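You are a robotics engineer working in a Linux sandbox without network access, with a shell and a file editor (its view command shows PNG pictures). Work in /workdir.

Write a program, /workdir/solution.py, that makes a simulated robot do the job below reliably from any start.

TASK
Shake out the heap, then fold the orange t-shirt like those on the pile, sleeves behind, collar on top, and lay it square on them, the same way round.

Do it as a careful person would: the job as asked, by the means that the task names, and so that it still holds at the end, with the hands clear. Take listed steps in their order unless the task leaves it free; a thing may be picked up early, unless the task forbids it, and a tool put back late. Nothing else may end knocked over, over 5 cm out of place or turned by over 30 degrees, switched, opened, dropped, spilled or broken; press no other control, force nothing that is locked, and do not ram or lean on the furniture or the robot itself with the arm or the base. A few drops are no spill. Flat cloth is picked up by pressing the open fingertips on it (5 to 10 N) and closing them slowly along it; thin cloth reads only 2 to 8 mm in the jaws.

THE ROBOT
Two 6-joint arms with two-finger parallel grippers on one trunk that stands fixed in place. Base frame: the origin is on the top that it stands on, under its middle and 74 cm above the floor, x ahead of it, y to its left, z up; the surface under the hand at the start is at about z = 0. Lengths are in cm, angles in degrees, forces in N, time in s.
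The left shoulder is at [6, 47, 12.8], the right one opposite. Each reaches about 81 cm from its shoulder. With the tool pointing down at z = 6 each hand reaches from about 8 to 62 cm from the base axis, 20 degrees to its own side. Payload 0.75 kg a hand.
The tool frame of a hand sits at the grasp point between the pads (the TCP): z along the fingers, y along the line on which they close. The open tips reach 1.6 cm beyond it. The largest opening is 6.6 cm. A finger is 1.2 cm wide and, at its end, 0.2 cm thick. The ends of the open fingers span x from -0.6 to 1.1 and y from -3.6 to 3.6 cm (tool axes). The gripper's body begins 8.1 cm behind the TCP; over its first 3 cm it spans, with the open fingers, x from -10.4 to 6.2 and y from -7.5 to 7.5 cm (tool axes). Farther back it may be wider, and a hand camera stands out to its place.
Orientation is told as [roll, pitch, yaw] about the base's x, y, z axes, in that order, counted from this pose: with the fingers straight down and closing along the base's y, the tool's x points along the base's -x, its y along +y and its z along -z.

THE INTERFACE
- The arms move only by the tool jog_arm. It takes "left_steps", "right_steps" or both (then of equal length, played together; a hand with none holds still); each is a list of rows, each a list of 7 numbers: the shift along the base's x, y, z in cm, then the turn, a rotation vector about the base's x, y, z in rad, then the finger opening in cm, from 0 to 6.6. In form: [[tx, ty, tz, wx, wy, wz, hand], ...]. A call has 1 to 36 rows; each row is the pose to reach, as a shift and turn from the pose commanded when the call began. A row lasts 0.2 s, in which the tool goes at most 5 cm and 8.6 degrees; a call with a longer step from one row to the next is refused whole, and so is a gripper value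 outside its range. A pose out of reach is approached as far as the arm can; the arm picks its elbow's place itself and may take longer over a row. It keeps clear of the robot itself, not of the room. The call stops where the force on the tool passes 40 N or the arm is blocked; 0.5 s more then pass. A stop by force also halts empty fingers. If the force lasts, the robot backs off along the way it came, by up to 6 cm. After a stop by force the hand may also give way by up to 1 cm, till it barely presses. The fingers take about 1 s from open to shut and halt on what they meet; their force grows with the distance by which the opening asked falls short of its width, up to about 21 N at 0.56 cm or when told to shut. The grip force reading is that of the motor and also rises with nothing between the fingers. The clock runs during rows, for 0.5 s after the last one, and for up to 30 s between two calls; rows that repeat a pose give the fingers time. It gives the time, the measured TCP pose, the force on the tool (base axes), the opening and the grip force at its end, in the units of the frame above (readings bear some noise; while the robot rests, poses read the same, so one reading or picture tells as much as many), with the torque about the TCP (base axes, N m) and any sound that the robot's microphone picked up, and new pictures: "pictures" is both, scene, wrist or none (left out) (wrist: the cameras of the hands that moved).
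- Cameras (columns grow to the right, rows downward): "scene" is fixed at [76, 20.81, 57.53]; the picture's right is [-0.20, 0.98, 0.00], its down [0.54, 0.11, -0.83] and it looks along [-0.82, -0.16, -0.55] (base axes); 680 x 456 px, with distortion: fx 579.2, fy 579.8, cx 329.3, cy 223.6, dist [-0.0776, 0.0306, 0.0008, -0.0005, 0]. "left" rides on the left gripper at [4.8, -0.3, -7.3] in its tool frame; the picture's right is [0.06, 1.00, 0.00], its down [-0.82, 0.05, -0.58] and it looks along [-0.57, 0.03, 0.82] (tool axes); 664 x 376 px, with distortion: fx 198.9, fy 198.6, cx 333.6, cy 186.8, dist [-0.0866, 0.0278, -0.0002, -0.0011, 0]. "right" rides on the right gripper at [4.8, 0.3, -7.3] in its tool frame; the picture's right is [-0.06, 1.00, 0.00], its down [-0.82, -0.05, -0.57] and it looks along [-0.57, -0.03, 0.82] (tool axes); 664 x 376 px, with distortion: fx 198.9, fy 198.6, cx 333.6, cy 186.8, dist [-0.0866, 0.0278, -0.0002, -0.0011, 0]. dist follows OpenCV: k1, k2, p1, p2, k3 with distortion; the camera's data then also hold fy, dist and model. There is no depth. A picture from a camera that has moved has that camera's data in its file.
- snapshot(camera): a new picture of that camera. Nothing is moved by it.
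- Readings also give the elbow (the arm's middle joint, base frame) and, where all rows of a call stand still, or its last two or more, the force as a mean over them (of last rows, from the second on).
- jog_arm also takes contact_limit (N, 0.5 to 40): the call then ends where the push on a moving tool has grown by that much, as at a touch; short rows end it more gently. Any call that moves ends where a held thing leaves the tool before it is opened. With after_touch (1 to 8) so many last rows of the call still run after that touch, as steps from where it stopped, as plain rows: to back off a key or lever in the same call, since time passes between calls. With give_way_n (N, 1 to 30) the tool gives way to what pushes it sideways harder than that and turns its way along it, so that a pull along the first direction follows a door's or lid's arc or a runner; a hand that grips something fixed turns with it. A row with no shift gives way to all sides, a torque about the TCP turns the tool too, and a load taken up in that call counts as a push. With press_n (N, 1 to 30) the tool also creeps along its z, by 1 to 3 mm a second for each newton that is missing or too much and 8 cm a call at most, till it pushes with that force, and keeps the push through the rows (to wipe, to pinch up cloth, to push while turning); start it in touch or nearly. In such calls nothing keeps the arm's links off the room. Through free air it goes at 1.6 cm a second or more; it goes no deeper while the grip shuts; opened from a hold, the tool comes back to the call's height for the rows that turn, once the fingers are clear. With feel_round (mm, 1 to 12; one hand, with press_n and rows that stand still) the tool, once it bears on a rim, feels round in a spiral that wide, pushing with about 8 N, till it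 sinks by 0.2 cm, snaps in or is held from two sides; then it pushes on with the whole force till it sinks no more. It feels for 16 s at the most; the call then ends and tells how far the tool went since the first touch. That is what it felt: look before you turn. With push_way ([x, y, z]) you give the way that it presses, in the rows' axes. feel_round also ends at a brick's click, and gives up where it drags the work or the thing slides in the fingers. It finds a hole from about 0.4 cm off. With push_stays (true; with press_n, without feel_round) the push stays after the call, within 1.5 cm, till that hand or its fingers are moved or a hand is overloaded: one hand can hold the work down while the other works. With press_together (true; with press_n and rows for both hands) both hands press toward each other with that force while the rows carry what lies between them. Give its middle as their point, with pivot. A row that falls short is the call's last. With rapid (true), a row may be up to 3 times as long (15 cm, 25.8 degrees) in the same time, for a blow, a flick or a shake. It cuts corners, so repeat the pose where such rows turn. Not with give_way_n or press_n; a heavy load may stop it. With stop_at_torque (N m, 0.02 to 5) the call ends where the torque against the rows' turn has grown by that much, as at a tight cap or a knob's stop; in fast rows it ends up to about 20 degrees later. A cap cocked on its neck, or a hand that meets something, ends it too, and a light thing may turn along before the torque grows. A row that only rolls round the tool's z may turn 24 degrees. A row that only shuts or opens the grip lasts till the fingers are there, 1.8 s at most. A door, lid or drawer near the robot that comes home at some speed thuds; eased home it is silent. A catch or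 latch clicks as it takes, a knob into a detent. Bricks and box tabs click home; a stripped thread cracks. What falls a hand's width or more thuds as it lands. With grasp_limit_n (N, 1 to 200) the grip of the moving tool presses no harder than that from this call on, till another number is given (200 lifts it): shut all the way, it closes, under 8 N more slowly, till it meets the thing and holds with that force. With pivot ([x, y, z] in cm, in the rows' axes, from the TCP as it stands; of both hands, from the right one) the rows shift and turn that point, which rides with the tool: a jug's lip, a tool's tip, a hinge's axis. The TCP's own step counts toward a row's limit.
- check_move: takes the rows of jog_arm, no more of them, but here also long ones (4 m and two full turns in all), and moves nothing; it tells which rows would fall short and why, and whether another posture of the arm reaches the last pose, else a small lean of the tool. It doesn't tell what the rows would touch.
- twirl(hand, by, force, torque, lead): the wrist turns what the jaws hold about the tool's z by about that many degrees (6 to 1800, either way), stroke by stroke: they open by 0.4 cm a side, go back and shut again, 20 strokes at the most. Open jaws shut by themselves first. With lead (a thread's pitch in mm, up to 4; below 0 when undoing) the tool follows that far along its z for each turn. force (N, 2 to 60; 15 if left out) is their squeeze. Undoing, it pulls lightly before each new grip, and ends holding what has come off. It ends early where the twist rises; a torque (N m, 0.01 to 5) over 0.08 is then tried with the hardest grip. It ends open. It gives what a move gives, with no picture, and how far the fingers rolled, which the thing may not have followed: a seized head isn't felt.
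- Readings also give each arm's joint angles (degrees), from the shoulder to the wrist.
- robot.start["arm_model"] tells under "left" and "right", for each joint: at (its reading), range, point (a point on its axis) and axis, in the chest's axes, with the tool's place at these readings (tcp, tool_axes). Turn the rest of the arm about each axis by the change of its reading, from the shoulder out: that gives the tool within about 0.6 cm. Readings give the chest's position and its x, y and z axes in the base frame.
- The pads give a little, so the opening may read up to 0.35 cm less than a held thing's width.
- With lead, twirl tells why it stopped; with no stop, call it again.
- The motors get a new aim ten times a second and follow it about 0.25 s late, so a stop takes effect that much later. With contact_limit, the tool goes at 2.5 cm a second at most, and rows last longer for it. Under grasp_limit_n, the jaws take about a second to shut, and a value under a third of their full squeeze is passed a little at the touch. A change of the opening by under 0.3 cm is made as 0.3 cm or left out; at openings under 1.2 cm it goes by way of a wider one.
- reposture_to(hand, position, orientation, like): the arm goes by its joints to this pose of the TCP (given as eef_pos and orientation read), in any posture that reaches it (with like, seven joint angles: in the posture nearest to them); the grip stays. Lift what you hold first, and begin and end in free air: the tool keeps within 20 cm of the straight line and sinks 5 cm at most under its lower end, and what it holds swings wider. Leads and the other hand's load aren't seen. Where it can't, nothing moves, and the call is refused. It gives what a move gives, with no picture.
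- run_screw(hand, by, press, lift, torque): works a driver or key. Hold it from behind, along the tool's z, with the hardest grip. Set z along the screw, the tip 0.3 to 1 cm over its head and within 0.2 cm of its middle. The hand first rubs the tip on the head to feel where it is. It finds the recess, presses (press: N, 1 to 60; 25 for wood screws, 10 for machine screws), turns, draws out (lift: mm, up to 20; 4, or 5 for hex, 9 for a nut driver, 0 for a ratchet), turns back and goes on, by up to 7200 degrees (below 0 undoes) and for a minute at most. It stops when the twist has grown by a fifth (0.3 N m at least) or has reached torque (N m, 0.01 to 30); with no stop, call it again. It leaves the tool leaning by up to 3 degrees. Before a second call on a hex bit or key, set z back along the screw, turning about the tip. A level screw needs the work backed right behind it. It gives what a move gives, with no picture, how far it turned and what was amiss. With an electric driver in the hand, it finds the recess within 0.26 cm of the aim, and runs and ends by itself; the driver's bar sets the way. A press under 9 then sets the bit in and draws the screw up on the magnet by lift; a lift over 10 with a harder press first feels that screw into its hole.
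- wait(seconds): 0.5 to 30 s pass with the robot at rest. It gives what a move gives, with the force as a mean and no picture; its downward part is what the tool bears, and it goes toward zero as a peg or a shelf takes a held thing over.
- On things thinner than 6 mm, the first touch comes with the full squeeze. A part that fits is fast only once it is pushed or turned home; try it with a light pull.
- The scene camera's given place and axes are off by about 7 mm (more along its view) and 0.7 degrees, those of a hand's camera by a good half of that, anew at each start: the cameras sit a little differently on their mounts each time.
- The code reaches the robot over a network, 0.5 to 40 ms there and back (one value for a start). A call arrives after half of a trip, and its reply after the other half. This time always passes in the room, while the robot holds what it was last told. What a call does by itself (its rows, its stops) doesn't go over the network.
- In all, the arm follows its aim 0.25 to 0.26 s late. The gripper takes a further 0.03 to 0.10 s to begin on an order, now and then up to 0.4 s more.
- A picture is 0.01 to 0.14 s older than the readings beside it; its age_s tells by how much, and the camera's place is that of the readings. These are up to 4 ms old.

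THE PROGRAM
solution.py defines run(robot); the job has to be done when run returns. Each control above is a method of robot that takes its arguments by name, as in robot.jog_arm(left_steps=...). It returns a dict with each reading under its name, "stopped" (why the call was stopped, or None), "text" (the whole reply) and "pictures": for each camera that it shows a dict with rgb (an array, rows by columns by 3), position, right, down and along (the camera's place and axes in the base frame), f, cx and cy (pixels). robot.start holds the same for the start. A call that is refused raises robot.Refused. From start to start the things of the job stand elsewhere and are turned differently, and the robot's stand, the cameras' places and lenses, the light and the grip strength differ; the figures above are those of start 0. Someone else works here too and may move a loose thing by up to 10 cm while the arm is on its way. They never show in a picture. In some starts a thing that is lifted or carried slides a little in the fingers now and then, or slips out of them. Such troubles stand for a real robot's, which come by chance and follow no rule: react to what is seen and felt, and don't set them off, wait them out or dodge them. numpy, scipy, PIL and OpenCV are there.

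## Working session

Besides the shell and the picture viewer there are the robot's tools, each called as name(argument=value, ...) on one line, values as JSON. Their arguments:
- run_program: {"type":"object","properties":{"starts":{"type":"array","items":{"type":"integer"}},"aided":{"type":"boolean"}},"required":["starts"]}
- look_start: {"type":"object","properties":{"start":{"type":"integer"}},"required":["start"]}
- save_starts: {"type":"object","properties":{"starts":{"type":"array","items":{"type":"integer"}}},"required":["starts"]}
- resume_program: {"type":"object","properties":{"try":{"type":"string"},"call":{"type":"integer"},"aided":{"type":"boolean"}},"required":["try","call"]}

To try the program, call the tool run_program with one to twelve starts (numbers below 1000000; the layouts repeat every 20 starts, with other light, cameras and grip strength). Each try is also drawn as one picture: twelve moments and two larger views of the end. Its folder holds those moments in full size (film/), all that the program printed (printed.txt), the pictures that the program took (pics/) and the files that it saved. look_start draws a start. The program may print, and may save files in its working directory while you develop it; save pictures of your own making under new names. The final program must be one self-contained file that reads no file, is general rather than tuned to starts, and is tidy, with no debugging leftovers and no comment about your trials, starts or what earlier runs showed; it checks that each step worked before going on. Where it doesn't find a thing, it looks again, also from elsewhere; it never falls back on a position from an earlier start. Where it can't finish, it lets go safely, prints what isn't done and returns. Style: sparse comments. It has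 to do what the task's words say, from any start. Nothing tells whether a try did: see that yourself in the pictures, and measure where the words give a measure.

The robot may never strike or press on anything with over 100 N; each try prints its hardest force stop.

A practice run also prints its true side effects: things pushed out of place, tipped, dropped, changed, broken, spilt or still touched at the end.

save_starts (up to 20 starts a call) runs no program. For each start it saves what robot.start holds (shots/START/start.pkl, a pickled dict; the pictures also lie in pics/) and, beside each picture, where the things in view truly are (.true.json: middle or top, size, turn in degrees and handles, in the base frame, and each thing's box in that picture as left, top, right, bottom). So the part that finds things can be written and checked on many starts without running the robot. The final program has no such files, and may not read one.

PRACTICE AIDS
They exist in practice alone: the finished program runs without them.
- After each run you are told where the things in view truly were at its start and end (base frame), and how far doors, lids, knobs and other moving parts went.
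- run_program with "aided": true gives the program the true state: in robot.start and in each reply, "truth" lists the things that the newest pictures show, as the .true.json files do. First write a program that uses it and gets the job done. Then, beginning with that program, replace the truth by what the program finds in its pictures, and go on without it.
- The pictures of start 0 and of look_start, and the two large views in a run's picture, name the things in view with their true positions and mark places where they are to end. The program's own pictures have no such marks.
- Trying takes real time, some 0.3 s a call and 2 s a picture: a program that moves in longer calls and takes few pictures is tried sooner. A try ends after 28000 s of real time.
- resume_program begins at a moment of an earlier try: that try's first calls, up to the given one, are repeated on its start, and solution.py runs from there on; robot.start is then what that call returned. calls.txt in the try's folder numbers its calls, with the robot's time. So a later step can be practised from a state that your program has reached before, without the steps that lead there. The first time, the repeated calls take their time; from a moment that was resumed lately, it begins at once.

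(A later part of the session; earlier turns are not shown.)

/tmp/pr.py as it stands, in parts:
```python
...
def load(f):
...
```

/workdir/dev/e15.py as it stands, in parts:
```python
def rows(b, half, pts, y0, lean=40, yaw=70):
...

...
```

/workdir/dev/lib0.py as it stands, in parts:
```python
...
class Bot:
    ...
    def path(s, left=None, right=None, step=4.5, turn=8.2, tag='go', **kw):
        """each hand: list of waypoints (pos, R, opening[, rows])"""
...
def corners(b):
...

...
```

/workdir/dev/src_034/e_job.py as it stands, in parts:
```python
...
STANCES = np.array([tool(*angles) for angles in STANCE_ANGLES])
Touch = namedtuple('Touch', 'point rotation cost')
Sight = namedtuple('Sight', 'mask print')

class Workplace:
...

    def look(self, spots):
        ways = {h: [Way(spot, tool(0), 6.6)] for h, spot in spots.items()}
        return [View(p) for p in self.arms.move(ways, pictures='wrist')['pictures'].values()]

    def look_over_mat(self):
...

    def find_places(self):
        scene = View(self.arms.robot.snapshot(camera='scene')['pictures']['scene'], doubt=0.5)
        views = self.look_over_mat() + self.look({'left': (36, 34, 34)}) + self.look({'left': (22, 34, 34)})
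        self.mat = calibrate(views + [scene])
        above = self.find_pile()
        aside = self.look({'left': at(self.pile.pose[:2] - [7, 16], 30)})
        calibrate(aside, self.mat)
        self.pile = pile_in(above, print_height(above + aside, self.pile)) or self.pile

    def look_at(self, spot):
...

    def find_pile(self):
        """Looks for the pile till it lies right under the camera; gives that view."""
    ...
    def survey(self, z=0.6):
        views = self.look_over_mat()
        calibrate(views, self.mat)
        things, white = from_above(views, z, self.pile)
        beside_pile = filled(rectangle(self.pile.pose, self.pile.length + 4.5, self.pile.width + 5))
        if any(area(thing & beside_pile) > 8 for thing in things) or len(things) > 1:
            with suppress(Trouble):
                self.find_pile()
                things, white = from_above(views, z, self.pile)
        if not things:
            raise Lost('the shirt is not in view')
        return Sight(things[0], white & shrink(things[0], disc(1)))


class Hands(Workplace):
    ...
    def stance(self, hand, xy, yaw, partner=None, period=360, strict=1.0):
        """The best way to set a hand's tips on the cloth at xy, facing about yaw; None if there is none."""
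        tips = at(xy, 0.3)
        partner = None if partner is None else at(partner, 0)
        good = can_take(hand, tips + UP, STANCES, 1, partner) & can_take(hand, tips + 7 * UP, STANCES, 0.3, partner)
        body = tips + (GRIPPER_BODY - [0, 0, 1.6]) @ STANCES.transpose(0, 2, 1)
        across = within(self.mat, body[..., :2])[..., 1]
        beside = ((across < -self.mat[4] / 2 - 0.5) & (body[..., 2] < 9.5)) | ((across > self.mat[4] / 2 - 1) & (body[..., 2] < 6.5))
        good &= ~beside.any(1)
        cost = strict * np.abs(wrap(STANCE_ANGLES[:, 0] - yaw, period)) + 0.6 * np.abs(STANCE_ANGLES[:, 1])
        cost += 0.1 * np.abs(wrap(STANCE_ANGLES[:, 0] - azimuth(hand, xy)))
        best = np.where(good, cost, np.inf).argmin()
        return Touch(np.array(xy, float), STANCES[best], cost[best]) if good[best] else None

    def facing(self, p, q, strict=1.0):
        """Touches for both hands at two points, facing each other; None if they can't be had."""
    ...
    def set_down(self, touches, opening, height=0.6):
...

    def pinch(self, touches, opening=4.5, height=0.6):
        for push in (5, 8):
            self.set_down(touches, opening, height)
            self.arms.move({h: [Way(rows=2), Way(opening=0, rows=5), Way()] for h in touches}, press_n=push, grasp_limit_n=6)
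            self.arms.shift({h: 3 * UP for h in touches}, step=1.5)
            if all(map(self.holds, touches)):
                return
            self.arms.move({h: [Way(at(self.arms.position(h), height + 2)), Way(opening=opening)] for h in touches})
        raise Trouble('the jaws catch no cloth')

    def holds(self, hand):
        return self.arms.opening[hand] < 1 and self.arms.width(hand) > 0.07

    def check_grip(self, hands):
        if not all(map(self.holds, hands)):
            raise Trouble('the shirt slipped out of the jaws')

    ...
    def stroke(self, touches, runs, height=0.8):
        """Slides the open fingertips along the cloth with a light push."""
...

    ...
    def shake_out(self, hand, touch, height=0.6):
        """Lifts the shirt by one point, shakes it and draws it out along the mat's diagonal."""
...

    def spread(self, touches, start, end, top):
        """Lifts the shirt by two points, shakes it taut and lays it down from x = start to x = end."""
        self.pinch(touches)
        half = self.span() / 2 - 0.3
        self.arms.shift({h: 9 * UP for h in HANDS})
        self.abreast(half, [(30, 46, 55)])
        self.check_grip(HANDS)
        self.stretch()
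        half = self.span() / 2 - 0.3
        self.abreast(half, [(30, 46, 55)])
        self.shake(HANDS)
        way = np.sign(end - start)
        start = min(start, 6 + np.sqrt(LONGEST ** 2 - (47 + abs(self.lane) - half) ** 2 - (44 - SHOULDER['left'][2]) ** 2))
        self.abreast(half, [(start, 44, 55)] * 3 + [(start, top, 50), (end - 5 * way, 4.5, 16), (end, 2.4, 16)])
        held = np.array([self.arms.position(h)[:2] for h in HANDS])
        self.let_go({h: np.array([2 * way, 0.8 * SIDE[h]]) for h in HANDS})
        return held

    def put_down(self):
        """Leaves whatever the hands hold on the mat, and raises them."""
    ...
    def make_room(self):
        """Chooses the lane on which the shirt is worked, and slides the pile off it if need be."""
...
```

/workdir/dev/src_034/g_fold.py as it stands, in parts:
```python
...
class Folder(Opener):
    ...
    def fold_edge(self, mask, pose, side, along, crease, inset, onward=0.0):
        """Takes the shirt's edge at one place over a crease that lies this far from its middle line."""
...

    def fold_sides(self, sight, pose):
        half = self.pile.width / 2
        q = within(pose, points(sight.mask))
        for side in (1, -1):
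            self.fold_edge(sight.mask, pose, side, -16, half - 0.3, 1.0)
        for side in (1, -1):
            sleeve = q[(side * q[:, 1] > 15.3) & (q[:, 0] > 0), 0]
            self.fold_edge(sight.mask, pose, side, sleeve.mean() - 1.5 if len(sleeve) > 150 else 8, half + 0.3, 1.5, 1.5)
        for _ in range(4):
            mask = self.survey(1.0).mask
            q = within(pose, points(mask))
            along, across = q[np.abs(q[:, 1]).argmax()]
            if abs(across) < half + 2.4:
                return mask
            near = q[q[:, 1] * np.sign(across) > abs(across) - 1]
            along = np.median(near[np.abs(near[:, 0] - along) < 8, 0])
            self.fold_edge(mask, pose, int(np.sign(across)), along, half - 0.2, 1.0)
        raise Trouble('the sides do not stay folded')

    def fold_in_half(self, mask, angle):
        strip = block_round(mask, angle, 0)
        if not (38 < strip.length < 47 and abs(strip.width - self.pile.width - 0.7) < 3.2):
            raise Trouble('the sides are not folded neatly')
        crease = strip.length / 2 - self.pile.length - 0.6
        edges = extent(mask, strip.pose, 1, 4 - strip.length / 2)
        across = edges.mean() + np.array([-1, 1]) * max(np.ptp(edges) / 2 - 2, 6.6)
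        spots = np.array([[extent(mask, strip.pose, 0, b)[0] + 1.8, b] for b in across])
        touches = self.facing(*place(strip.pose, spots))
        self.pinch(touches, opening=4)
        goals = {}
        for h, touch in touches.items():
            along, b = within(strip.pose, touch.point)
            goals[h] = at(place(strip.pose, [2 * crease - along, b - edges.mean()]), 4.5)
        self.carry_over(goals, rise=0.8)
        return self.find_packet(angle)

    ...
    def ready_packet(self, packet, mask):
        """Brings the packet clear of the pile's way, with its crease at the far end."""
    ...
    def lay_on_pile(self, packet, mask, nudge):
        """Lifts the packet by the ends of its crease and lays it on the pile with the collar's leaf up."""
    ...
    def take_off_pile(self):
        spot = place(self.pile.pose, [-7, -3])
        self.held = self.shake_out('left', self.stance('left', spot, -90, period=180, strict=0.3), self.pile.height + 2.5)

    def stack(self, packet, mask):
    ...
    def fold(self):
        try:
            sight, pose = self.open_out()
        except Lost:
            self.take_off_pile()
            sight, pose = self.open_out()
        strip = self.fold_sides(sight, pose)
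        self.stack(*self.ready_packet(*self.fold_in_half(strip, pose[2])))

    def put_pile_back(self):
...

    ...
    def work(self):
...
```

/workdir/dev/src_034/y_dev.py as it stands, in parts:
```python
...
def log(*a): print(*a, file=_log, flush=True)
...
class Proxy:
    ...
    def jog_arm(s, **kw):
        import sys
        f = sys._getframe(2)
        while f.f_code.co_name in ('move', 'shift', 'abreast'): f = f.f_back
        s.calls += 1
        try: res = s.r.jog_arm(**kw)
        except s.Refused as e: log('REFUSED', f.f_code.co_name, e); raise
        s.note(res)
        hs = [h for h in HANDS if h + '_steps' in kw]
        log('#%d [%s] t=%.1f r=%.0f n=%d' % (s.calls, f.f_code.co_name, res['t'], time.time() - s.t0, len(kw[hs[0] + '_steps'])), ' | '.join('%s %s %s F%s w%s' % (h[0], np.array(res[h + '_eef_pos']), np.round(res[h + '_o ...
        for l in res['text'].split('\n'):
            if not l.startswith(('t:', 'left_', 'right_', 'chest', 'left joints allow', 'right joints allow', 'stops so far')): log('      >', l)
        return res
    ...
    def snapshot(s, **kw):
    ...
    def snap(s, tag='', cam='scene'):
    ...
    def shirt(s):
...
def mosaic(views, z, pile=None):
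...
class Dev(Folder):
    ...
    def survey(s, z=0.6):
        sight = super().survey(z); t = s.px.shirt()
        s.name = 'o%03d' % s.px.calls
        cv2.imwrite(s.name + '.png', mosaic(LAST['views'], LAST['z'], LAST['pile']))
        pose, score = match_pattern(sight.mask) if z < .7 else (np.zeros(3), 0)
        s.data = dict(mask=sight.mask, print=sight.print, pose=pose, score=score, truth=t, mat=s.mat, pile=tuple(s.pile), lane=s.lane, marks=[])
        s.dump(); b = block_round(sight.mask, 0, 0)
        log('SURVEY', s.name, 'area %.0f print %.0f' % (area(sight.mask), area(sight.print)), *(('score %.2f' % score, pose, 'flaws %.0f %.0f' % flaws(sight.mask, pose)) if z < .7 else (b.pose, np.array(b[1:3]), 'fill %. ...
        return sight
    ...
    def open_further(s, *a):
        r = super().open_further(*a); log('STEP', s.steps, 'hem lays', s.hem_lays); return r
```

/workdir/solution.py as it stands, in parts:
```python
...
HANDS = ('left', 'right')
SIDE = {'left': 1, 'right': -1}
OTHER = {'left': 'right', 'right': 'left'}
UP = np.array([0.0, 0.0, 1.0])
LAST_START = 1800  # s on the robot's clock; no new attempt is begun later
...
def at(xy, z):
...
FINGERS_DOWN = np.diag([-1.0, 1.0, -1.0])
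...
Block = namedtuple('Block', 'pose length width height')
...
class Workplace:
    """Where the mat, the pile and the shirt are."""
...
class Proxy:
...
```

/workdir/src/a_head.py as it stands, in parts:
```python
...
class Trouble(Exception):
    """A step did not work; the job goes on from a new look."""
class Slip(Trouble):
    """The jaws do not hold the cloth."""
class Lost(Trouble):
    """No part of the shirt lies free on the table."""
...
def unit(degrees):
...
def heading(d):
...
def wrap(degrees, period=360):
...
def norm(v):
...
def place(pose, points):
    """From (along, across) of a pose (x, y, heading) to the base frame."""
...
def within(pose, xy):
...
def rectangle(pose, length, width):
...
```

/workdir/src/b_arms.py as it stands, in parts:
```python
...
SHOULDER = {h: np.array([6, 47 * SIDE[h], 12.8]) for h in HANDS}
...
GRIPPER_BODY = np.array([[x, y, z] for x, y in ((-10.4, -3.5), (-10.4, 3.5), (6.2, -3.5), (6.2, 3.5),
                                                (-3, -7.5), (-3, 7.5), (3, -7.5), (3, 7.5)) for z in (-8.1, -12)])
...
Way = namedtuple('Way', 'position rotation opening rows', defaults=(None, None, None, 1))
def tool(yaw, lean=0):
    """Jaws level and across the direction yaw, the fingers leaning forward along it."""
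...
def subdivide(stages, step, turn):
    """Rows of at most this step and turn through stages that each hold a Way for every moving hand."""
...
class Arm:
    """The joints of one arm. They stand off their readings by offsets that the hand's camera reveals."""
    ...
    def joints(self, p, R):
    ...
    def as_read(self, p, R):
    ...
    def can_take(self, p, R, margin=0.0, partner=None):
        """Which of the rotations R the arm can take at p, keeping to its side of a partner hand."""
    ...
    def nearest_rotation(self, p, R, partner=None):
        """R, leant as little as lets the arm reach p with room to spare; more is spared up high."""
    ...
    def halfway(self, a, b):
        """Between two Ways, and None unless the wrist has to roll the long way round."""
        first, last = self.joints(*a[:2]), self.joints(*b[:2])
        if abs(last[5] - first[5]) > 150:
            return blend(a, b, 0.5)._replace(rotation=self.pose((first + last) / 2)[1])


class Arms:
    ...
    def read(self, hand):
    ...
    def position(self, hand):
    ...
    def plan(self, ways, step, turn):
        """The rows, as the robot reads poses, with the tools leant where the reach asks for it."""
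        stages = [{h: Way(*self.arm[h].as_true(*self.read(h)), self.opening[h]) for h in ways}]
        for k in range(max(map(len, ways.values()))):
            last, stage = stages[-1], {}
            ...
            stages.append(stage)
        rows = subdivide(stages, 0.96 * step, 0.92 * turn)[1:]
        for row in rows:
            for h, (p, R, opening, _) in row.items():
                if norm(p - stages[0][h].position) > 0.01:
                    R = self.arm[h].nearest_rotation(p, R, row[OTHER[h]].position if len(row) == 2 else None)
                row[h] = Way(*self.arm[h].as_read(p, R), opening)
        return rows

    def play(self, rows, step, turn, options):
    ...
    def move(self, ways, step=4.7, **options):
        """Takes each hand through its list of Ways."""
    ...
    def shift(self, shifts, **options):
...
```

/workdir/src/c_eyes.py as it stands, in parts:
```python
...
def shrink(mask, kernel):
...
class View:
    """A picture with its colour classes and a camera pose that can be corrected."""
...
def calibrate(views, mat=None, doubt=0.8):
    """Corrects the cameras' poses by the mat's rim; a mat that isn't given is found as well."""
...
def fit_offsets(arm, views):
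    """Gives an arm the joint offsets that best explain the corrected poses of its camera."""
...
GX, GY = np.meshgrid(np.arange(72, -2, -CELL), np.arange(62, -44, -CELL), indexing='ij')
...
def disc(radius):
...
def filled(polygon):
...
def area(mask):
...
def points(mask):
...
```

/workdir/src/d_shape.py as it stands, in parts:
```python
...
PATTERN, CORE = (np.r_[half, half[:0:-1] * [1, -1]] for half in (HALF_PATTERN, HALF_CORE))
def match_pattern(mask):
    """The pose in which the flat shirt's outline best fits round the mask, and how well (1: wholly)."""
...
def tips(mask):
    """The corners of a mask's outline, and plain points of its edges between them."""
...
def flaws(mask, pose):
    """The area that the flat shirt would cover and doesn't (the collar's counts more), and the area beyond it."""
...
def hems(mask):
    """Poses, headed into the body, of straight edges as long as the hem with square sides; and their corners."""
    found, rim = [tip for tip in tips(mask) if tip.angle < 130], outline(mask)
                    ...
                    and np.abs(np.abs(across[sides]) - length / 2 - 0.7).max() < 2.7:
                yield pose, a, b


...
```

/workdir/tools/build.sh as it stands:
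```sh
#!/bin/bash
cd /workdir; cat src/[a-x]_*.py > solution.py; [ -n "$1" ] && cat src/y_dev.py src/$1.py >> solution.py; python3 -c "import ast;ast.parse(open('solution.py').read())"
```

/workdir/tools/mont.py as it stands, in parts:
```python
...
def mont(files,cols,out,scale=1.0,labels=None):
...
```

```bash
cd /workdir && python3 - <<'E'
p='/workdir/src/b_arms.py'; s=open(p).read()
s=s.replace('''        rows = subdivide(stages, 0.96 * step, 0.92 * turn)[1:]
        for row in rows:
            for h, (p, R, opening, _) in row.items():
                if norm(p - stages[0][h].position) > 0.01:
                    R = self.arm[h].nearest_rotation(p, R, row[OTHER[h]].position if len(row) == 2 else None)
                row[h] = Way(*self.arm[h].as_read(p, R), opening)
        return rows
''','''        rows = []
        for row in subdivide(stages, 0.96 * step, 0.92 * turn)[1:]:
            rows.append({})
            for h, (p, R, opening, _) in row.items():
                if norm(p - stages[0][h].position) > 0.01:
                    R = self.arm[h].nearest_rotation(p, R, row[OTHER[h]].position if len(row) == 2 else None)
                rows[-1][h] = Way(*self.arm[h].as_read(p, R), opening)
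        return rows
''')
s=s.replace('"""Between two Ways, and None unless the wrist has to roll the long way round."""','"""A stop between two Ways, if the wrist has to roll the long way round."""')
open(p,'w').write(s)
p='/workdir/src/e_job.py'; s=open(p).read()
s=s.replace('''    def look(self, spots):
        ways = {h: [Way(spot, tool(0), 6.6)] for h, spot in spots.items()}
        return [View(p) for p in self.arms.move(ways, pictures='wrist')['pictures'].values()]
''','''    def look(self, spots, inward=0, lean=0):
        ways = {h: [Way(spot, tool(-inward * SIDE[h], lean), 6.6)] for h, spot in spots.items()}
        pictures = self.arms.move(ways, pictures='wrist')['pictures']
        return [View(pictures[h], self.arms.arm[h], self.arms.read(h)) for h in spots]
''')
a=s.index("        scene = View(self.arms.robot.snapshot"); b=s.index("        above = self.find_pile()")
s=s[:a]+'''        views = [View(self.arms.robot.snapshot(camera='scene')['pictures']['scene'])] + self.look_over_mat()
        views += self.look({h: (35, 14 * SIDE[h], 24) for h in HANDS}, 90, 30)
        for doubt in (4, 1, 0.6, 0.6):
            self.mat = calibrate(views, doubt=doubt)
            for arm in self.arms.arm.values():
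                fit_offsets(arm, views)
'''+s[b:]
s=s.replace('''        tips = at(xy, 0.3)
        partner = None if partner is None else at(partner, 0)
        good = can_take(hand, tips + UP, STANCES, 1, partner) & can_take(hand, tips + 7 * UP, STANCES, 0.3, partner)
        body = tips + (GRIPPER_BODY - [0, 0, 1.6]) @ STANCES.transpose(0, 2, 1)
''','''        arm, spot = self.arms.arm[hand], at(xy, 0.3)
        partner = None if partner is None else at(partner, 0)
        good = arm.can_take(spot + UP, STANCES, 1, partner) & arm.can_take(spot + 7 * UP, STANCES, 0.3, partner)
        body = spot + (GRIPPER_BODY - [0, 0, 1.6]) @ STANCES.transpose(0, 2, 1)
''')
a=s.index("    def pinch("); b=s.index("    def holds(")
s=s[:a]+'''    def pinch(self, touches, opening=4.5, height=0.6):
        for push in (5, 8):
            self.set_down(touches, opening, height)
            for _ in range(3):
                with suppress(Slip):  # cloth that gathers in the closing jaws can pass for a slip
                    self.arms.move({h: [Way(rows=2), Way(opening=0, rows=5), Way()] for h in touches},
                                   press_n=push, grasp_limit_n=6)
                    break
            with suppress(Slip):
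                self.arms.shift({h: 3 * UP for h in touches}, step=1.6)
            if all(map(self.holds, touches)):
                return
            self.arms.move({h: [Way(at(self.arms.position(h), height + 2)), Way(opening=opening)] for h in touches})
        raise Slip('the jaws catch no cloth')

'''+s[b:]
s=s.replace("raise Trouble('the shirt slipped out of the jaws')","raise Slip('the shirt slipped out of the jaws')")
s=s.replace('''    def spread(self, touches, start, end, top):
        """Lifts the shirt by two points, shakes it taut and lays it down from x = start to x = end."""''','''    def spread(self, touches, outward):
        """Lifts the shirt by two points, shakes it taut and draws it down along the lane, to the robot or outward."""''')
s=s.replace('''        way = np.sign(end - start)
''','''        start, end, top = (62, 20, 38) if half > 16.2 else (10, 56.5, 43) if outward else (62, 14, 43)
        way = np.sign(end - start)
''')
open(p,'w').write(s)

p='/workdir/src/g_fold.py'; s=open(p).read()
a=s.index("    def fold_sides("); b=s.index("    def fold_in_half(")
s=s[:a]+'''    def next_fold(self, mask, pose):
        """What to fold in next: the hem's corners, the sleeves, then whatever still sticks out."""
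        half = self.pile.width / 2
        along, across = within(pose, points(mask)).T
        for side in (1, -1):
            if (side * across[np.abs(along + 16) < 0.6] > half + 3.5).any():
                return side, -16, half - 0.3, 1.0
        for side in (1, -1):
            if (side * across[np.abs(along - 8) < 0.6] > half + 4.5).any():
                sleeve = along[(side * across > 15.3) & (along > 0)]
                return side, sleeve.mean() - 1.5 if len(sleeve) > 150 else 8, half + 0.3, 1.5, 1.5
        far = np.abs(across).argmax()
        side = int(np.sign(across[far]))
        if side * across[far] > half + 2.4:
            near = (side * (across[far] - across) < 1) & (np.abs(along - along[far]) < 8)
            return side, np.median(along[near]), half - 0.2, 1.0

    def fold_sides(self, mask, pose):
        for _ in range(11):
            fold = self.next_fold(mask, pose)
            if not fold:
                return mask
            with suppress(Slip):
                self.fold_edge(mask, pose, *fold)
            mask = self.survey(1.0).mask
        raise Trouble('the sides do not stay folded')

'''+s[b:]
s=s.replace('''            sight, pose = self.open_out()
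        except Lost:
            self.take_off_pile()
            sight, pose = self.open_out()
        strip = self.fold_sides(sight, pose)
''','''            mask, pose = self.open_out()
        except Lost:
            self.take_off_pile()
            mask, pose = self.open_out()
        strip = self.fold_sides(mask, pose)
''')
s=s.replace("        self.held = self.shake_out('left', self.stance(","        self.shake_out('left', self.stance(")
open(p,'w').write(s)
E
cat > src/f_steps.py <<'E'
# ---------------------------------------------------------------- opening the shirt out

def distance_to_segment(xy, ends):
    d = ends[1] - ends[0]
    share = np.clip((xy - ends[0]) @ d / (d @ d + 1e-9), 0, 1)
    return norm(xy - ends[0] - share * d)


def tip_near(found, xy):
    return min(found, key=lambda tip: norm(tip.point - xy) + tip.angle / 25)


class Opener(Hands):
    """Takes the shirt up by ever better points, at last by its sleeves and its hem, till it lies flat, face down."""

    def __init__(self, robot):
        super().__init__(robot)
        self.taken = []
        self.chance = np.random.default_rng(0)

    def free_tips(self, mask):
        room = np.array([self.pile.length, self.pile.width]) / 2 + 3.5
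        return [tip for tip in tips(mask) if (np.abs(within(self.pile.pose, tip.point)) > room).any()]

    def whim(self):
        """Varies the choice of holds more and more, so that no poor hold is taken for ever."""
        return self.chance.normal() * np.clip(len(self.taken) - 3, 0, 8) / 8

    def take_tip(self, mask, held):
        """Shakes the shirt out by the sharpest tip that lies far from where it was last held."""
        def worth(tip):
            return (0 if held is None else distance_to_segment(tip.point, held)) - tip.angle / 5 + 4 * self.whim()

        for tip in sorted(self.free_tips(mask), key=worth, reverse=True):
            xy = tip.point + 1.8 * tip.inward
            options = [(self.stance(h, xy, heading(tip.inward), period=180, strict=0.3), h) for h in HANDS]
            options = [option for option in options if option[0]]
            if options:
                touch, hand = min(options, key=lambda option: option[0].cost + norm(xy - SHOULDER[option[1]][:2]))
                self.taken.append('tip')
                return self.shake_out(hand, touch)
        raise Lost('no tip of the shirt is within reach')

    def pairs(self, sight, pose, score, held):
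        """Kinds of hold with their two tips, the most promising first."""
        found, size = self.free_tips(sight.mask), area(sight.mask)
        if self.taken[-2:] != ['hem'] * 2 or (sight.face_up and score > 0.6):
            for a, b in hems(sight.mask):
                yield 'hem', a, b
        sharp = [tip for tip in found if tip.angle < 150]
        if sharp and self.taken[-2:] != ['sleeves'] * 2 and self.taken[-1] != 'tip' and score > 0.32 and size > 600:
            cuffs = place(pose, [[9, 22], [9, -22]])
            a, b = (tip_near(sharp, cuff) for cuff in cuffs)
            off, length = norm(cuffs - [a.point, b.point]).max(), norm(a.point - b.point)
            if (off < 6 and length > 34) or (score > 0.45 and off < 10 and length > 31):
                yield 'sleeves', a, b
        if found and held is not None and self.taken[-5:] != ['far'] * 5 and (size > 480 or self.taken[-1] == 'tip'):
            ends = [tip_near(found, xy) for xy in held]
            found.sort(key=lambda tip: tip.angle / 12 - distance_to_segment(tip.point, held) + 3 * self.whim())
            for far in found[:3]:
                for end in sorted(ends, key=lambda tip: norm(tip.point - far.point)):
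                    if norm(end.point - far.point) > 21:
                        yield 'far', far, end

    def open_further(self, sight, pose, score, held):
        """Takes the shirt up and lays it down once more; gives the points at which it was let go."""
        for kind, a, b in self.pairs(sight, pose, score, held) if self.taken else ():
            inset = 2.2 if kind == 'hem' else 1.8
            touches = self.facing(a.point + inset * a.inward, b.point + inset * b.inward, 1.0 if kind == 'hem' else 0.5)
            if touches:
                self.taken.append(kind)
                left, right = touches['left'].point, touches['right'].point
                lies_beyond = (points(sight.mask).mean(0) - right) @ unit(heading(left - right) - 90) > 0
                return self.spread(touches, outward=lies_beyond == sight.face_up)
        return self.take_tip(sight.mask, held)

    def smooth(self, pose):
        """Strokes the shoulders outward."""
        spots = place(pose, [[10, 12.5], [10, -12.5]])
        out = unit(heading(spots[0] - spots[1])) * np.sign(spots[0, 1] - spots[1, 1])
        self.stroke(self.facing(*spots), {h: 4 * SIDE[h] * out for h in HANDS})

    def open_out(self):
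        held, smoothed = None, False
        while self.arms.reading['t'] < LAST_START:
            self.make_room()
            sight = self.survey()
            pose, score = match_pattern(sight.mask)
            missing, extra = flaws(sight.mask, pose)
            placed = abs(wrap(pose[2], 180)) < 20 and abs(pose[0] - 35) < 7 and abs(pose[1] - self.lane) < 6
            allowed = 55 if smoothed else min(32 + 6 * self.taken.count('hem'), 55)
            flat = missing < allowed and extra < 15 and area(sight.mask) > 1190
            if self.taken and placed and flat and not sight.face_up:
                if smoothed or area(sight.mask) > 1270:
                    return sight.mask, pose
                self.smooth(pose)
                smoothed = True
            else:
                held, smoothed = self.open_further(sight, pose, score, held), False
        raise Trouble('the shirt could not be spread out flat')


E
python3 - <<'E'
p='/workdir/src/e_job.py'; s=open(p).read()
s=s.replace("Sight = namedtuple('Sight', 'mask print')","Sight = namedtuple('Sight', 'mask face_up')")
s=s.replace("return Sight(things[0], white & shrink(things[0], disc(1)))","return Sight(things[0], area(white & shrink(things[0], disc(1))) > 6)")
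open(p,'w').write(s)
p='/workdir/src/d_shape.py'; s=open(p).read()
s=s.replace('"""Poses, headed into the body, of straight edges as long as the hem with square sides; and their corners."""','"""The corners of straight edges that are as long as the hem and have square sides."""').replace("yield pose, a, b","yield a, b")
open(p,'w').write(s)
p='/workdir/src/y_dev.py'; s=open(p).read()
s=s.replace("in ('move', 'shift', 'abreast')","in ('move', 'shift', 'abreast', 'play')")
s=s.replace("print=sight.print,","print=sight.face_up,").replace("'area %.0f print %.0f' % (area(sight.mask), area(sight.print))","'area %.0f up %d' % (area(sight.mask), sight.face_up)")
s=s.replace("log('STEP', s.steps, 'hem lays', s.hem_lays); return r","log('STEP', len(s.taken), s.taken[-1]); return r\n    def find_places(s):\n        super().find_places(); log('PLACES', s.mat, s.arms.arm['left'].offsets, s.arms.arm['right'].offsets, s.pile)\n    def fold_edge(s, mask, pose, *a):\n        log('FOLD', np.array(a, float)); return super().fold_edge(mask, pose, *a)")
open(p,'w').write(s)
E
grep -h "SURVEY.*score 0.[5-9]" runs/034_*/log.txt | awk '{print}' | cut -c1-120 | sort -k4 -n | tail -50
```

```text
SURVEY o092 area 830 print 0 score 0.53 [ 26.4  -7.  177.1] flaws 829 0 (0.61, 4.2)
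SURVEY o050 area 896 print 5 score 0.52 [ 29.1  -0.6 176. ] flaws 802 0 (0.63, 5.7)
SURVEY o030 area 988 print 0 score 0.59 [ 29.6  -1.5 179.6] flaws 745 0 (0.69, 4.2)
SURVEY o194 area 1036 print 0 score 0.51 [  29.4   -0.5 -178.9] flaws 703 0 (0.71, 3.3)
SURVEY o133 area 1107 print 0 score 0.54 [  27.6  -11.7 -104.5] flaws 163 0 (0.75, 3.1)
SURVEY o122 area 1118 print 0 score 0.61 [ 36.9   2.9 153.8] flaws 305 0 (0.77, 2.8)
SURVEY o139 area 1127 print 0 score 0.51 [  37.4   -4.9 -140.9] flaws 95 0 (0.76, 3.9)
SURVEY o146 area 1127 print 0 score 0.51 [  37.4   -4.8 -140.6] flaws 98 0 (0.76, 3.9)
SURVEY o153 area 1127 print 0 score 0.51 [  37.4   -4.9 -140.5] flaws 97 0 (0.76, 3.9)
SURVEY o202 area 1132 print 0 score 0.53 [ 31.4  -0.2 -59.4] flaws 117 0 (0.78, 4.2)
SURVEY o145 area 1136 print 0 score 0.51 [ 32.2  -3.1 -75.4] flaws 92 0 (0.78, 2.8)
SURVEY o190 area 1157 print 28 score 0.54 [ 37.   -3.1 -72.1] flaws 84 0 (0.8, 3.8)
SURVEY o133 area 1162 print 0 score 0.52 [  40.3   -4.4 -176. ] flaws 59 0 (0.8, 3.0)
SURVEY o173 area 1176 print 0 score 0.60 [  36.6   -6.1 -155.1] flaws 70 0 (0.8, 3.1)
SURVEY o094 area 1183 print 0 score 0.52 [32.8 -0.8  3.1] flaws 10 0 (0.8, 2.9)
SURVEY o154 area 1195 print 0 score 0.61 [  31.8   -6.2 -178.9] flaws 255 0 (0.86, 3.2)
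SURVEY o043 area 1197 print 0 score 0.58 [ 35.7  -4.2 -75. ] flaws 77 0 (0.8, 4.0)
SURVEY o138 area 1204 print 0 score 0.54 [  40.1   -5.4 -174.7] flaws 57 0 (0.83, 3.0)
SURVEY o104 area 1209 print 30 score 0.58 [36.7 -8.3 -4.7] flaws 30 0 (0.87, 3.0)
SURVEY o133 area 1209 print 0 score 0.55 [  38.3   -6.7 -179.6] flaws 12 0 (0.85, 2.9)
SURVEY o183 area 1220 print 0 score 0.58 [  37.2   -7.2 -178.1] flaws 31 0 (0.87, 3.3)
SURVEY o138 area 1230 print 0 score 0.54 [  37.9   -6.5 -178.4] flaws 33 0 (0.87, 2.6)
SURVEY o193 area 1238 print 27 score 0.56 [ 36.5  -6.9 -75.6] flaws 25 0 (0.85, 3.6)
SURVEY o116 area 1249 print 0 score 0.66 [ 37.4  -6.5 178.4] flaws 24 0 (0.9, 2.6)
SURVEY o188 area 1254 print 0 score 0.59 [ 37.   -6.1 180. ] flaws 50 0 (0.89, 3.0)
SURVEY o048 area 1266 print 21 score 0.63 [ 30.3  -0.9 173.1] flaws 199 0 (0.84, 3.7)
SURVEY o166 area 1266 print 0 score 0.66 [ 36.9  -6.7 178.3] flaws 8 0 (0.9, 2.5)
SURVEY o099 area 1268 print 0 score 0.59 [33.4 -1.1  2.8] flaws 5 0 (0.86, 2.8)
SURVEY o121 area 1274 print 0 score 0.70 [  37.1   -7.2 -179.6] flaws 51 0 (0.92, 3.0)
SURVEY o171 area 1284 print 0 score 0.65 [ 36.2  -7.9 179.7] flaws 35 1 (0.92, 2.2)
SURVEY o081 area 1300 print 0 score 0.68 [37.9 -4.7 72.3] flaws 0 1 (0.89, 2.9)
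SURVEY o134 area 1301 print 0 score 0.66 [ 36.9  -0.1 179.9] flaws 3 0 (0.87, 3.1)
SURVEY o139 area 1315 print 0 score 0.69 [  36.6   -1.2 -179.8] flaws 24 0 (0.89, 3.1)
SURVEY o185 area 1316 print 0 score 0.68 [ 37.1  -1.3 179.7] flaws 14 0 (0.88, 2.6)
SURVEY o212 area 1316 print 26 score 0.69 [35.1 -4.4 72.9] flaws 25 0 (0.94, 2.9)
SURVEY o043 area 1318 print 0 score 0.57 [ 39.5   1.7 -65.5] flaws 39 16 (0.88, 2.1)
SURVEY o062 area 1323 print 0 score 0.72 [  36.6   -1.  -179.3] flaws 4 0 (0.9, 2.9)
SURVEY o190 area 1325 print 0 score 0.66 [ 36.8  -2.  179.3] flaws 34 3 (0.89, 2.4)
SURVEY o060 area 1326 print 0 score 0.83 [33.1  0.3  0.9] flaws 0 0 (0.89, 2.5)
SURVEY o206 area 1328 print 41 score 0.72 [  36.1    0.4 -179.6] flaws 0 0 (0.89, 3.6)
SURVEY o067 area 1334 print 0 score 0.71 [  36.1   -0.2 -180. ] flaws 19 0 (0.89, 2.7)
SURVEY o150 area 1342 print 0 score 0.68 [  36.5  -10.9 -174. ] flaws 13 0 (0.9, 2.6)
SURVEY o145 area 1345 print 0 score 0.70 [  36.8  -10.4 -175.1] flaws 1 0 (0.9, 2.8)
SURVEY o065 area 1353 print 0 score 0.75 [33.   0.8  2.5] flaws 44 0 (0.91, 2.4)
SURVEY o077 area 1367 print 0 score 0.72 [33.8  0.   1.4] flaws 0 0 (0.92, 2.2)
SURVEY o082 area 1382 print 0 score 0.75 [33.7  0.3  0.6] flaws 10 0 (0.92, 3.0)
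```

```bash
cd /workdir && cat > tools/fake.py <<'E'
# kinematic stand-in: checks row limits and joint continuity
import sys,pickle,glob,os,time
os.makedirs('/tmp/fake',exist_ok=True); src=open('/workdir/solution.py').read(); os.chdir('/tmp/fake')
if os.path.exists('log.txt'): os.remove('log.txt')
exec(src)
BAD=[]
class Fake:
    class Refused(Exception): pass
    def __init__(s,k=3):
        s.start=pickle.load(open(f'/workdir/shots/{k}/start.pkl','rb')); s.s=dict(s.start); s.s['pictures']={}
    def jog_arm(s,**kw):
        r=dict(s.s); k=3 if kw.get('rapid') else 1
        f=sys._getframe(2)
        while f.f_code.co_name in ('move','shift','abreast','play'): f=f.f_back
        for h in HANDS:
            rows=kw.get(h+'_steps')
            if rows is None: continue
            a=np.array(rows); assert 1<=len(a)<=36
            assert norm(np.diff(np.r_[np.zeros((1,3)),a[:,:3]],axis=0)).max()<=5*k
            Rs=Rotation.from_rotvec(np.r_[np.zeros((1,3)),a[:,3:6]]); assert np.degrees((Rs[1:]*Rs[:-1].inv()).magnitude()).max()<=8.6*k
            R0=Rotation.from_euler('xyz',r[h+'_orientation'],degrees=True)
            P=r[h+'_eef_pos']+np.r_[np.zeros((1,3)),a[:,:3]]; R=(Rs*R0).as_matrix()@FINGERS_DOWN; A=Arm(h)
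            q=A.joints(P,R); good=A.can_take(P,R,-0.9)
            if not good[1:].all(): i=good[1:].argmin()+1; BAD.append((f.f_code.co_name,'infeasible',h,P[i].round(),q[i].round()))
            if np.abs(np.diff(q,axis=0)).max()>45: i=np.abs(np.diff(q,axis=0)).max(1).argmax(); BAD.append((f.f_code.co_name,'jump',h,P[i].round(),q[i].round(),q[i+1].round()))
            r[h+'_eef_pos']=list(r[h+'_eef_pos']+a[-1,:3]); r[h+'_orientation']=list((Rs[-1]*R0).as_euler('xyz',degrees=True)); r[h+'_gripper_width']=max(.4,round(a[-1,6],1))
        r['t']+=len(a)*.2+.5; r['text']='t:'; s.s=r; return r
def fake_look(s,spots,inward=0,lean=0):
    s.arms.move({h:[Way(p,tool(-inward*SIDE[h],lean),6.6)] for h,p in spots.items()}); return []
Workplace.look=fake_look
E
cat > tools/kin2.py <<'E'
exec(open('/workdir/tools/fake.py').read())
import traceback
from collections import Counter,defaultdict
S=pickle.load(open('/tmp/S.pkl','rb')); rng=np.random.default_rng(1)
def label(D,p,r=6.5):
    d=norm(D['K']-p); d[4]-=2.5; i=d.argmin(); return int(i) if d[i]<r else -1
def cls(D,a,b):
    i,j=label(D,a),label(D,b); s=''.join(sorted('HHSSN?'[k] for k in (i,j)))
    return ('HSs' if i+j==3 else 'HSd') if s=='HS' else s
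class K(Folder):
    def set_down(s,t,*a,**k): s.t=t; return super().set_down(t,*a,**k)
R=defaultdict(Counter); T=[]
for D in S[int(sys.argv[1])::int(sys.argv[2])]:
    j=K(Proxy(Fake())); j.mat=D['mat']; j.pile=Block(*D['pile']); j.lane=D['lane']
    for a in j.arms.arm.values(): a.offsets=rng.normal(size=6)*[1.2,.6,.6,4,2,2]
    j.taken={None:[],'shake_out':['tip'],'spread':['far'],'put_down':['far'],'stroke':['hem'],'carry_over':['hem']}[D['kind']][:]
    held=D['held'] if D['kind'] in('shake_out','spread') else None
    if held is not None: held=held[[0,-1]]
    prev=cls(D,*held) if D['kind']=='spread' else str(D['kind'])
    j.look_over_mat(); BAD.clear(); t0=j.arms.reading['t']
    try:
        j.open_further(Sight(D['mask'],area(D['print'])>6),D['pose'],D['score'],held); j.look_over_mat(); T.append(j.arms.reading['t']-t0)
        R[prev][j.taken[-1]+':'+(cls(D,*[t.point for t in j.t.values()]) if len(j.t)==2 else '')]+=1
    except Trouble:
        print(D['name'],j.taken,[l.split(', in ')[-1] for l in traceback.format_exc().split('\n') if ', in ' in l][2:],{h:(t.point.round(),) for h,t in getattr(j,'t',{}).items()})
    for b in BAD[:2]: print(D['name'],*b)
for k in sorted(R): print(k,dict(R[k].most_common()))
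print(np.mean(T))
E
tools/build.sh z1; (time python3 tools/kin2.py 0 2 > /tmp/o0.txt 2>&1) 2>&1 | grep real & python3 tools/kin2.py 1 2 > /tmp/o1.txt 2>&1; wait; cut -c1-220 /tmp/o0.txt | head -70; cut -c1-220 /tmp/o1.txt | head -70
```

```text
real	0m32.953s
29.12 042 spread infeasible left [56.  2. 46.] [-41.  36.  42. -32.   5.  39.]
29.12 042 spread jump left [56.  2. 46.] [-41.  36.  42. -32.   5.  39.] [-43.  38.  41.  79.   5. -71.]
?? {'hem:HH': 2, 'sleeves:?S': 1, 'sleeves:SS': 1}
?H {'far:HSd': 1}
?N {'sleeves:HN': 1, 'far:NS': 1}
?S {'far:HSs': 3, 'far:?S': 3, 'sleeves:SS': 2, 'far:?H': 1}
HH {'hem:HH': 10, 'far:HN': 5, 'sleeves:SS': 3}
HN {'far:HN': 1, 'far:NS': 1, 'tip:': 1, 'far:HSd': 1}
HSd {'sleeves:SS': 6, 'far:HSs': 1, 'far:SS': 1}
HSs {'sleeves:SS': 8, 'hem:HH': 4, 'far:HSd': 4, 'far:SS': 2, 'sleeves:HSd': 1}
NS {'far:HSd': 6, 'far:HN': 3, 'far:HSs': 2, 'sleeves:SS': 2, 'far:?S': 1, 'sleeves:HN': 1, 'hem:HH': 1}
None {'tip:': 6}
SS {'hem:HH': 3}
put_down {'tip:': 24, 'sleeves:SS': 1}
shake_out {'far:HSd': 13, 'far:SS': 8, 'far:HN': 7, 'far:?S': 1}
stroke {'hem:HH': 4, 'sleeves:SS': 2}
28.48266666666667
?? {'hem:HH': 4}
?H {'far:?N': 1}
?N {'far:HN': 1}
?S {'sleeves:SS': 4, 'far:?S': 2, 'hem:HH': 1, 'far:NS': 1, 'far:?N': 1, 'far:?H': 1}
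HH {'hem:HH': 8, 'far:HN': 2, 'sleeves:SS': 2}
HN {'far:HN': 3, 'far:HH': 2, 'far:NS': 1}
HSd {'sleeves:SS': 6, 'far:HH': 3, 'far:HSs': 2}
HSs {'sleeves:SS': 10, 'far:HSd': 6, 'hem:HH': 4, 'far:?S': 1}
NS {'hem:HH': 3, 'far:HSd': 3, 'sleeves:SS': 2, 'far:HN': 2, 'sleeves:?N': 1, 'sleeves:HN': 1, 'sleeves:HSd': 1}
None {'tip:': 22}
SS {'hem:HH': 4}
put_down {'tip:': 21, 'sleeves:SS': 1}
shake_out {'far:HSd': 6, 'far:SS': 4, 'far:HN': 4, 'far:?H': 1, 'far:?N': 1, 'far:?S': 1}
stroke {'hem:HH': 4, 'sleeves:?S': 1, 'sleeves:SS': 1}
27.916666666666668
```

```bash
cd /workdir && sed -i "s/self.taken\[-5:\] != \['far'\] \* 5/self.taken[-4:] != ['far'] * 4/" src/f_steps.py && cat > tools/kin.py <<'E'
exec(open('/workdir/tools/fake.py').read())
import traceback
class K(Folder):
    def survey(s,z=.6):
        s.look_over_mat(); m=s.script.pop(0) if len(s.script)>1 else s.script[0]; return Sight(m,False)
    def misfit(s): return np.zeros(2),0,s.pile
    def find_pile(s): s.look({'left': at(s.pile.pose[:2]-[7,0],37)})
    def slide_packet(s,packet,goal):
        d=goal[:2]-packet.pose[:2]; turn=np.clip(wrap(goal[2]-packet.pose[2]),-90,90) if norm(d)<9 else 0
        s.script=[filled(rectangle(np.r_[goal[:2],packet.pose[2]+turn],22.5,19))]; return super().slide_packet(packet,goal)
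rng=np.random.default_rng(0)
for mat,pile in (((32,-7.5),(25.5,26.5,12)),((42,2.5),(32.6,45.7,11)),((42,-7.5),(31.8,26.6,22)),((42,-7.5),(35.4,35,-20)),((42,2.5),(31.5,34.9,22))):
  for ang in (0,180):
    j=K(Proxy(Fake())); j.mat=np.r_[mat,0,48,55]; j.pile=Block(np.array(pile,float),22.2,18.3,3.6); BAD.clear()
    for a in j.arms.arm.values(): a.offsets=rng.normal(size=6)*[1.5,.6,.6,5,2,2]
    j.make_room()
    pose=np.array([35.5,j.lane,ang]); flat=filled(place(pose,PATTERN)); strip=filled(rectangle(pose,43.5,19))
    try:
        j.script=[flat]; sight=j.survey()
        j.shake_out('left',j.stance('left',(30,0),0)); j.shake_out('right',j.stance('right',(30,0),0))
        j.open_further(sight,pose,.7,None); j.taken=['tip']; j.open_further(sight,pose,.7,None); assert j.taken[-1]=='hem'
        for w in (21,14,9):
            for o in (0,1): j.spread(j.facing(np.array([20,j.lane+w]),np.array([20,j.lane-w])),o)
        t0=j.arms.reading['t']
        j.smooth(pose)
        a,b=within(pose,np.dstack([GX,GY])).transpose(2,0,1)
        j.script=[flat&~((a<0)&(b>9.5)),flat&~((a<0)&(abs(b)>9.5)),flat&~((a<0)&(abs(b)>9.5))&(b<9.5),strip,filled(rectangle(np.r_[place(pose,[10.5,0]),ang],22.5,19))]
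        j.stack(*j.ready_packet(*j.fold_in_half(j.fold_sides(flat,pose),ang))); t1=j.arms.reading['t']; j.lay_on_pile(Block(j.pile.pose,22,18,7),filled(rectangle(j.pile.pose,22,18)),np.zeros(2)); j.take_off_pile(); j.arms.move({"left":[Way(opening=0)]}); j.put_down(); j.put_pile_back()
        print(mat,pile,ang,'t',round(t1-t0),BAD[:3])
    except Exception: print(mat,pile,ang,traceback.format_exc()[-700:])
E
tools/build.sh z1; python3 tools/kin.py 2>&1 | cut -c1-400
```

```text
(32, -7.5) (25.5, 26.5, 12) 0 t 156 [('spread', 'infeasible', 'left', array([56., -1., 44.]), array([-43.,  41.,  37.,   1.,   8.,  12.])), ('spread', 'jump', 'left', array([56., -1., 44.]), array([-43.,  41.,  37.,   1.,   8.,  12.]), array([-46.,  41.,  38.,  56.,  10., -40.]))]
(32, -7.5) (25.5, 26.5, 12) 180 t 115 [('spread', 'infeasible', 'left', array([57.,  3., 43.]), array([-41.,  37.,  42.,  -3.,  10.,  20.])), ('spread', 'jump', 'left', array([60.,  3., 43.]), array([-41.,  41.,  39.,  59.,   8., -41.]), array([-39.,  41.,  39., -20.,   7.,  37.]))]
(42, 2.5) (32.6, 45.7, 11) 0 t 180 []
(42, 2.5) (32.6, 45.7, 11) 180 t 150 []
(42, -7.5) (31.8, 26.6, 22) 0 t 159 []
(42, -7.5) (31.8, 26.6, 22) 180 t 115 []
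(42, -7.5) (35.4, 35, -20) 0 t 169 []
(42, -7.5) (35.4, 35, -20) 180 t 138 []
(42, 2.5) (31.5, 34.9, 22) 0 t 167 []
(42, 2.5) (31.5, 34.9, 22) 180 t 138 []
```

```bash
cd /workdir && ls runs/034_start5/film | tail -4; python3 - <<'E'
import cv2,glob,sys
sys.path[:0]=['tools']
from mont import mont
for k in (5,18):
    im=cv2.imread(f'runs/034_start{k}/film.png'); print(im.shape)
ims=[cv2.imread(f'runs/034_start{k}/film.png') for k in (5,18)]
h=ims[0].shape[0]
mont([i[int(h*.56):] for i in ims],1,'v/a.png',1.0,['5','18'])
E
```

```text
08_278s.png
09_351s.png
10_456s.png
11_533s.png
(1000, 1280, 3)
(1000, 1280, 3)
```

View /workdir/v/a.png

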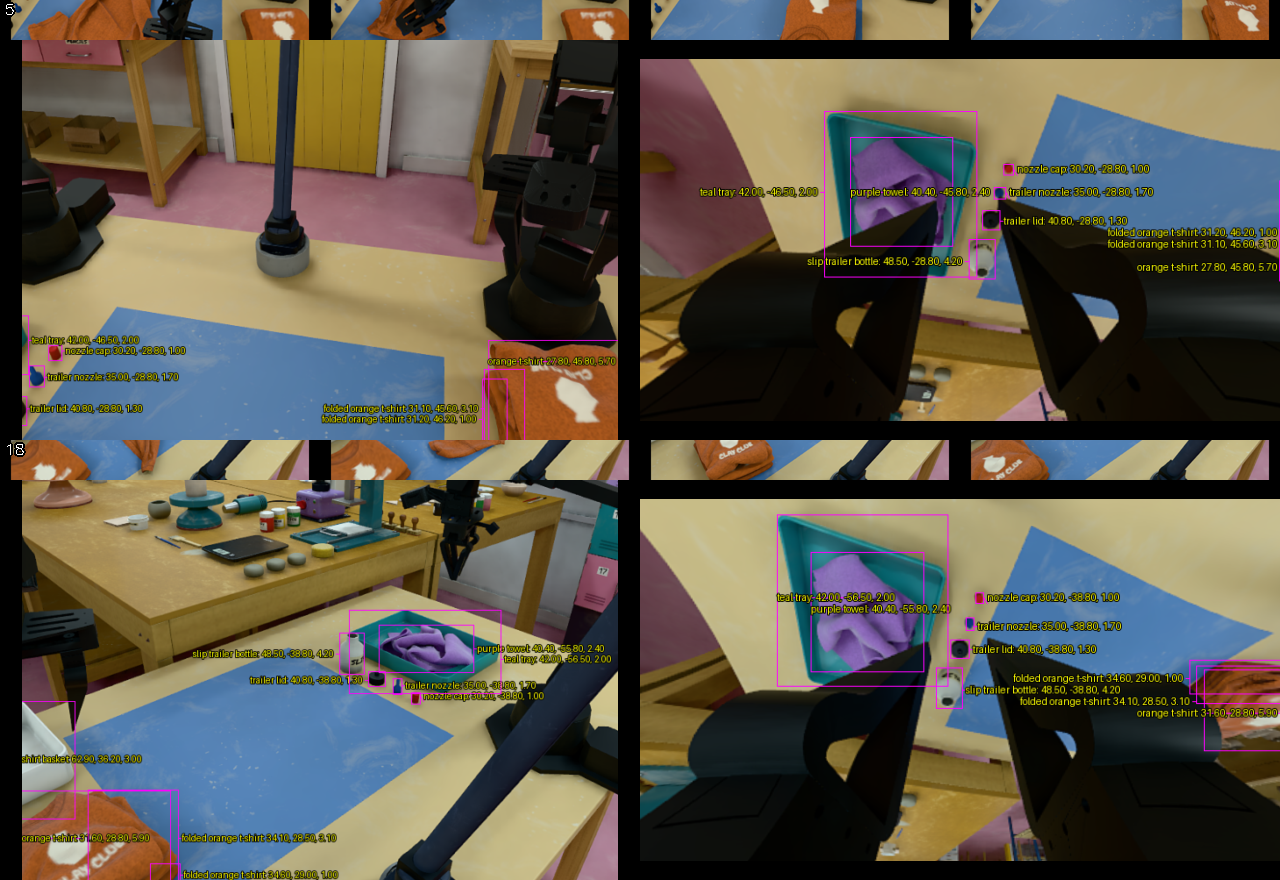

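```bash
cd /workdir && cat > src/z1.py <<'E'
LAST_START = 520
def inspect(job):
    try:
        views = job.look_at(job.pile.pose[:2]); cv2.imwrite('e_top.png', mosaic(views, 6.0)); cv2.imwrite('e_raw.png', views[0].rgb[..., ::-1])
        views = job.look({'left': at(place(job.pile.pose, [-4, -17]), 14)}, -70, 25); cv2.imwrite('e_side.png', views[0].rgb[..., ::-1])
        job.arms.move({'left': [Way(at(job.arms.position('left'), 24))]})
    except Exception as e: log('INSPECT', repr(e))
def run(robot):
    job = Dev(robot)
    try: job.work()
    except Exception:
        import traceback; log('CRASH', traceback.format_exc()); print('CRASH')
    inspect(job); job.px.snap('end'); log('END', job.px.shirt())
E
tools/build.sh z1; cp -r src dev/src_036
```

```text
(no output)
```

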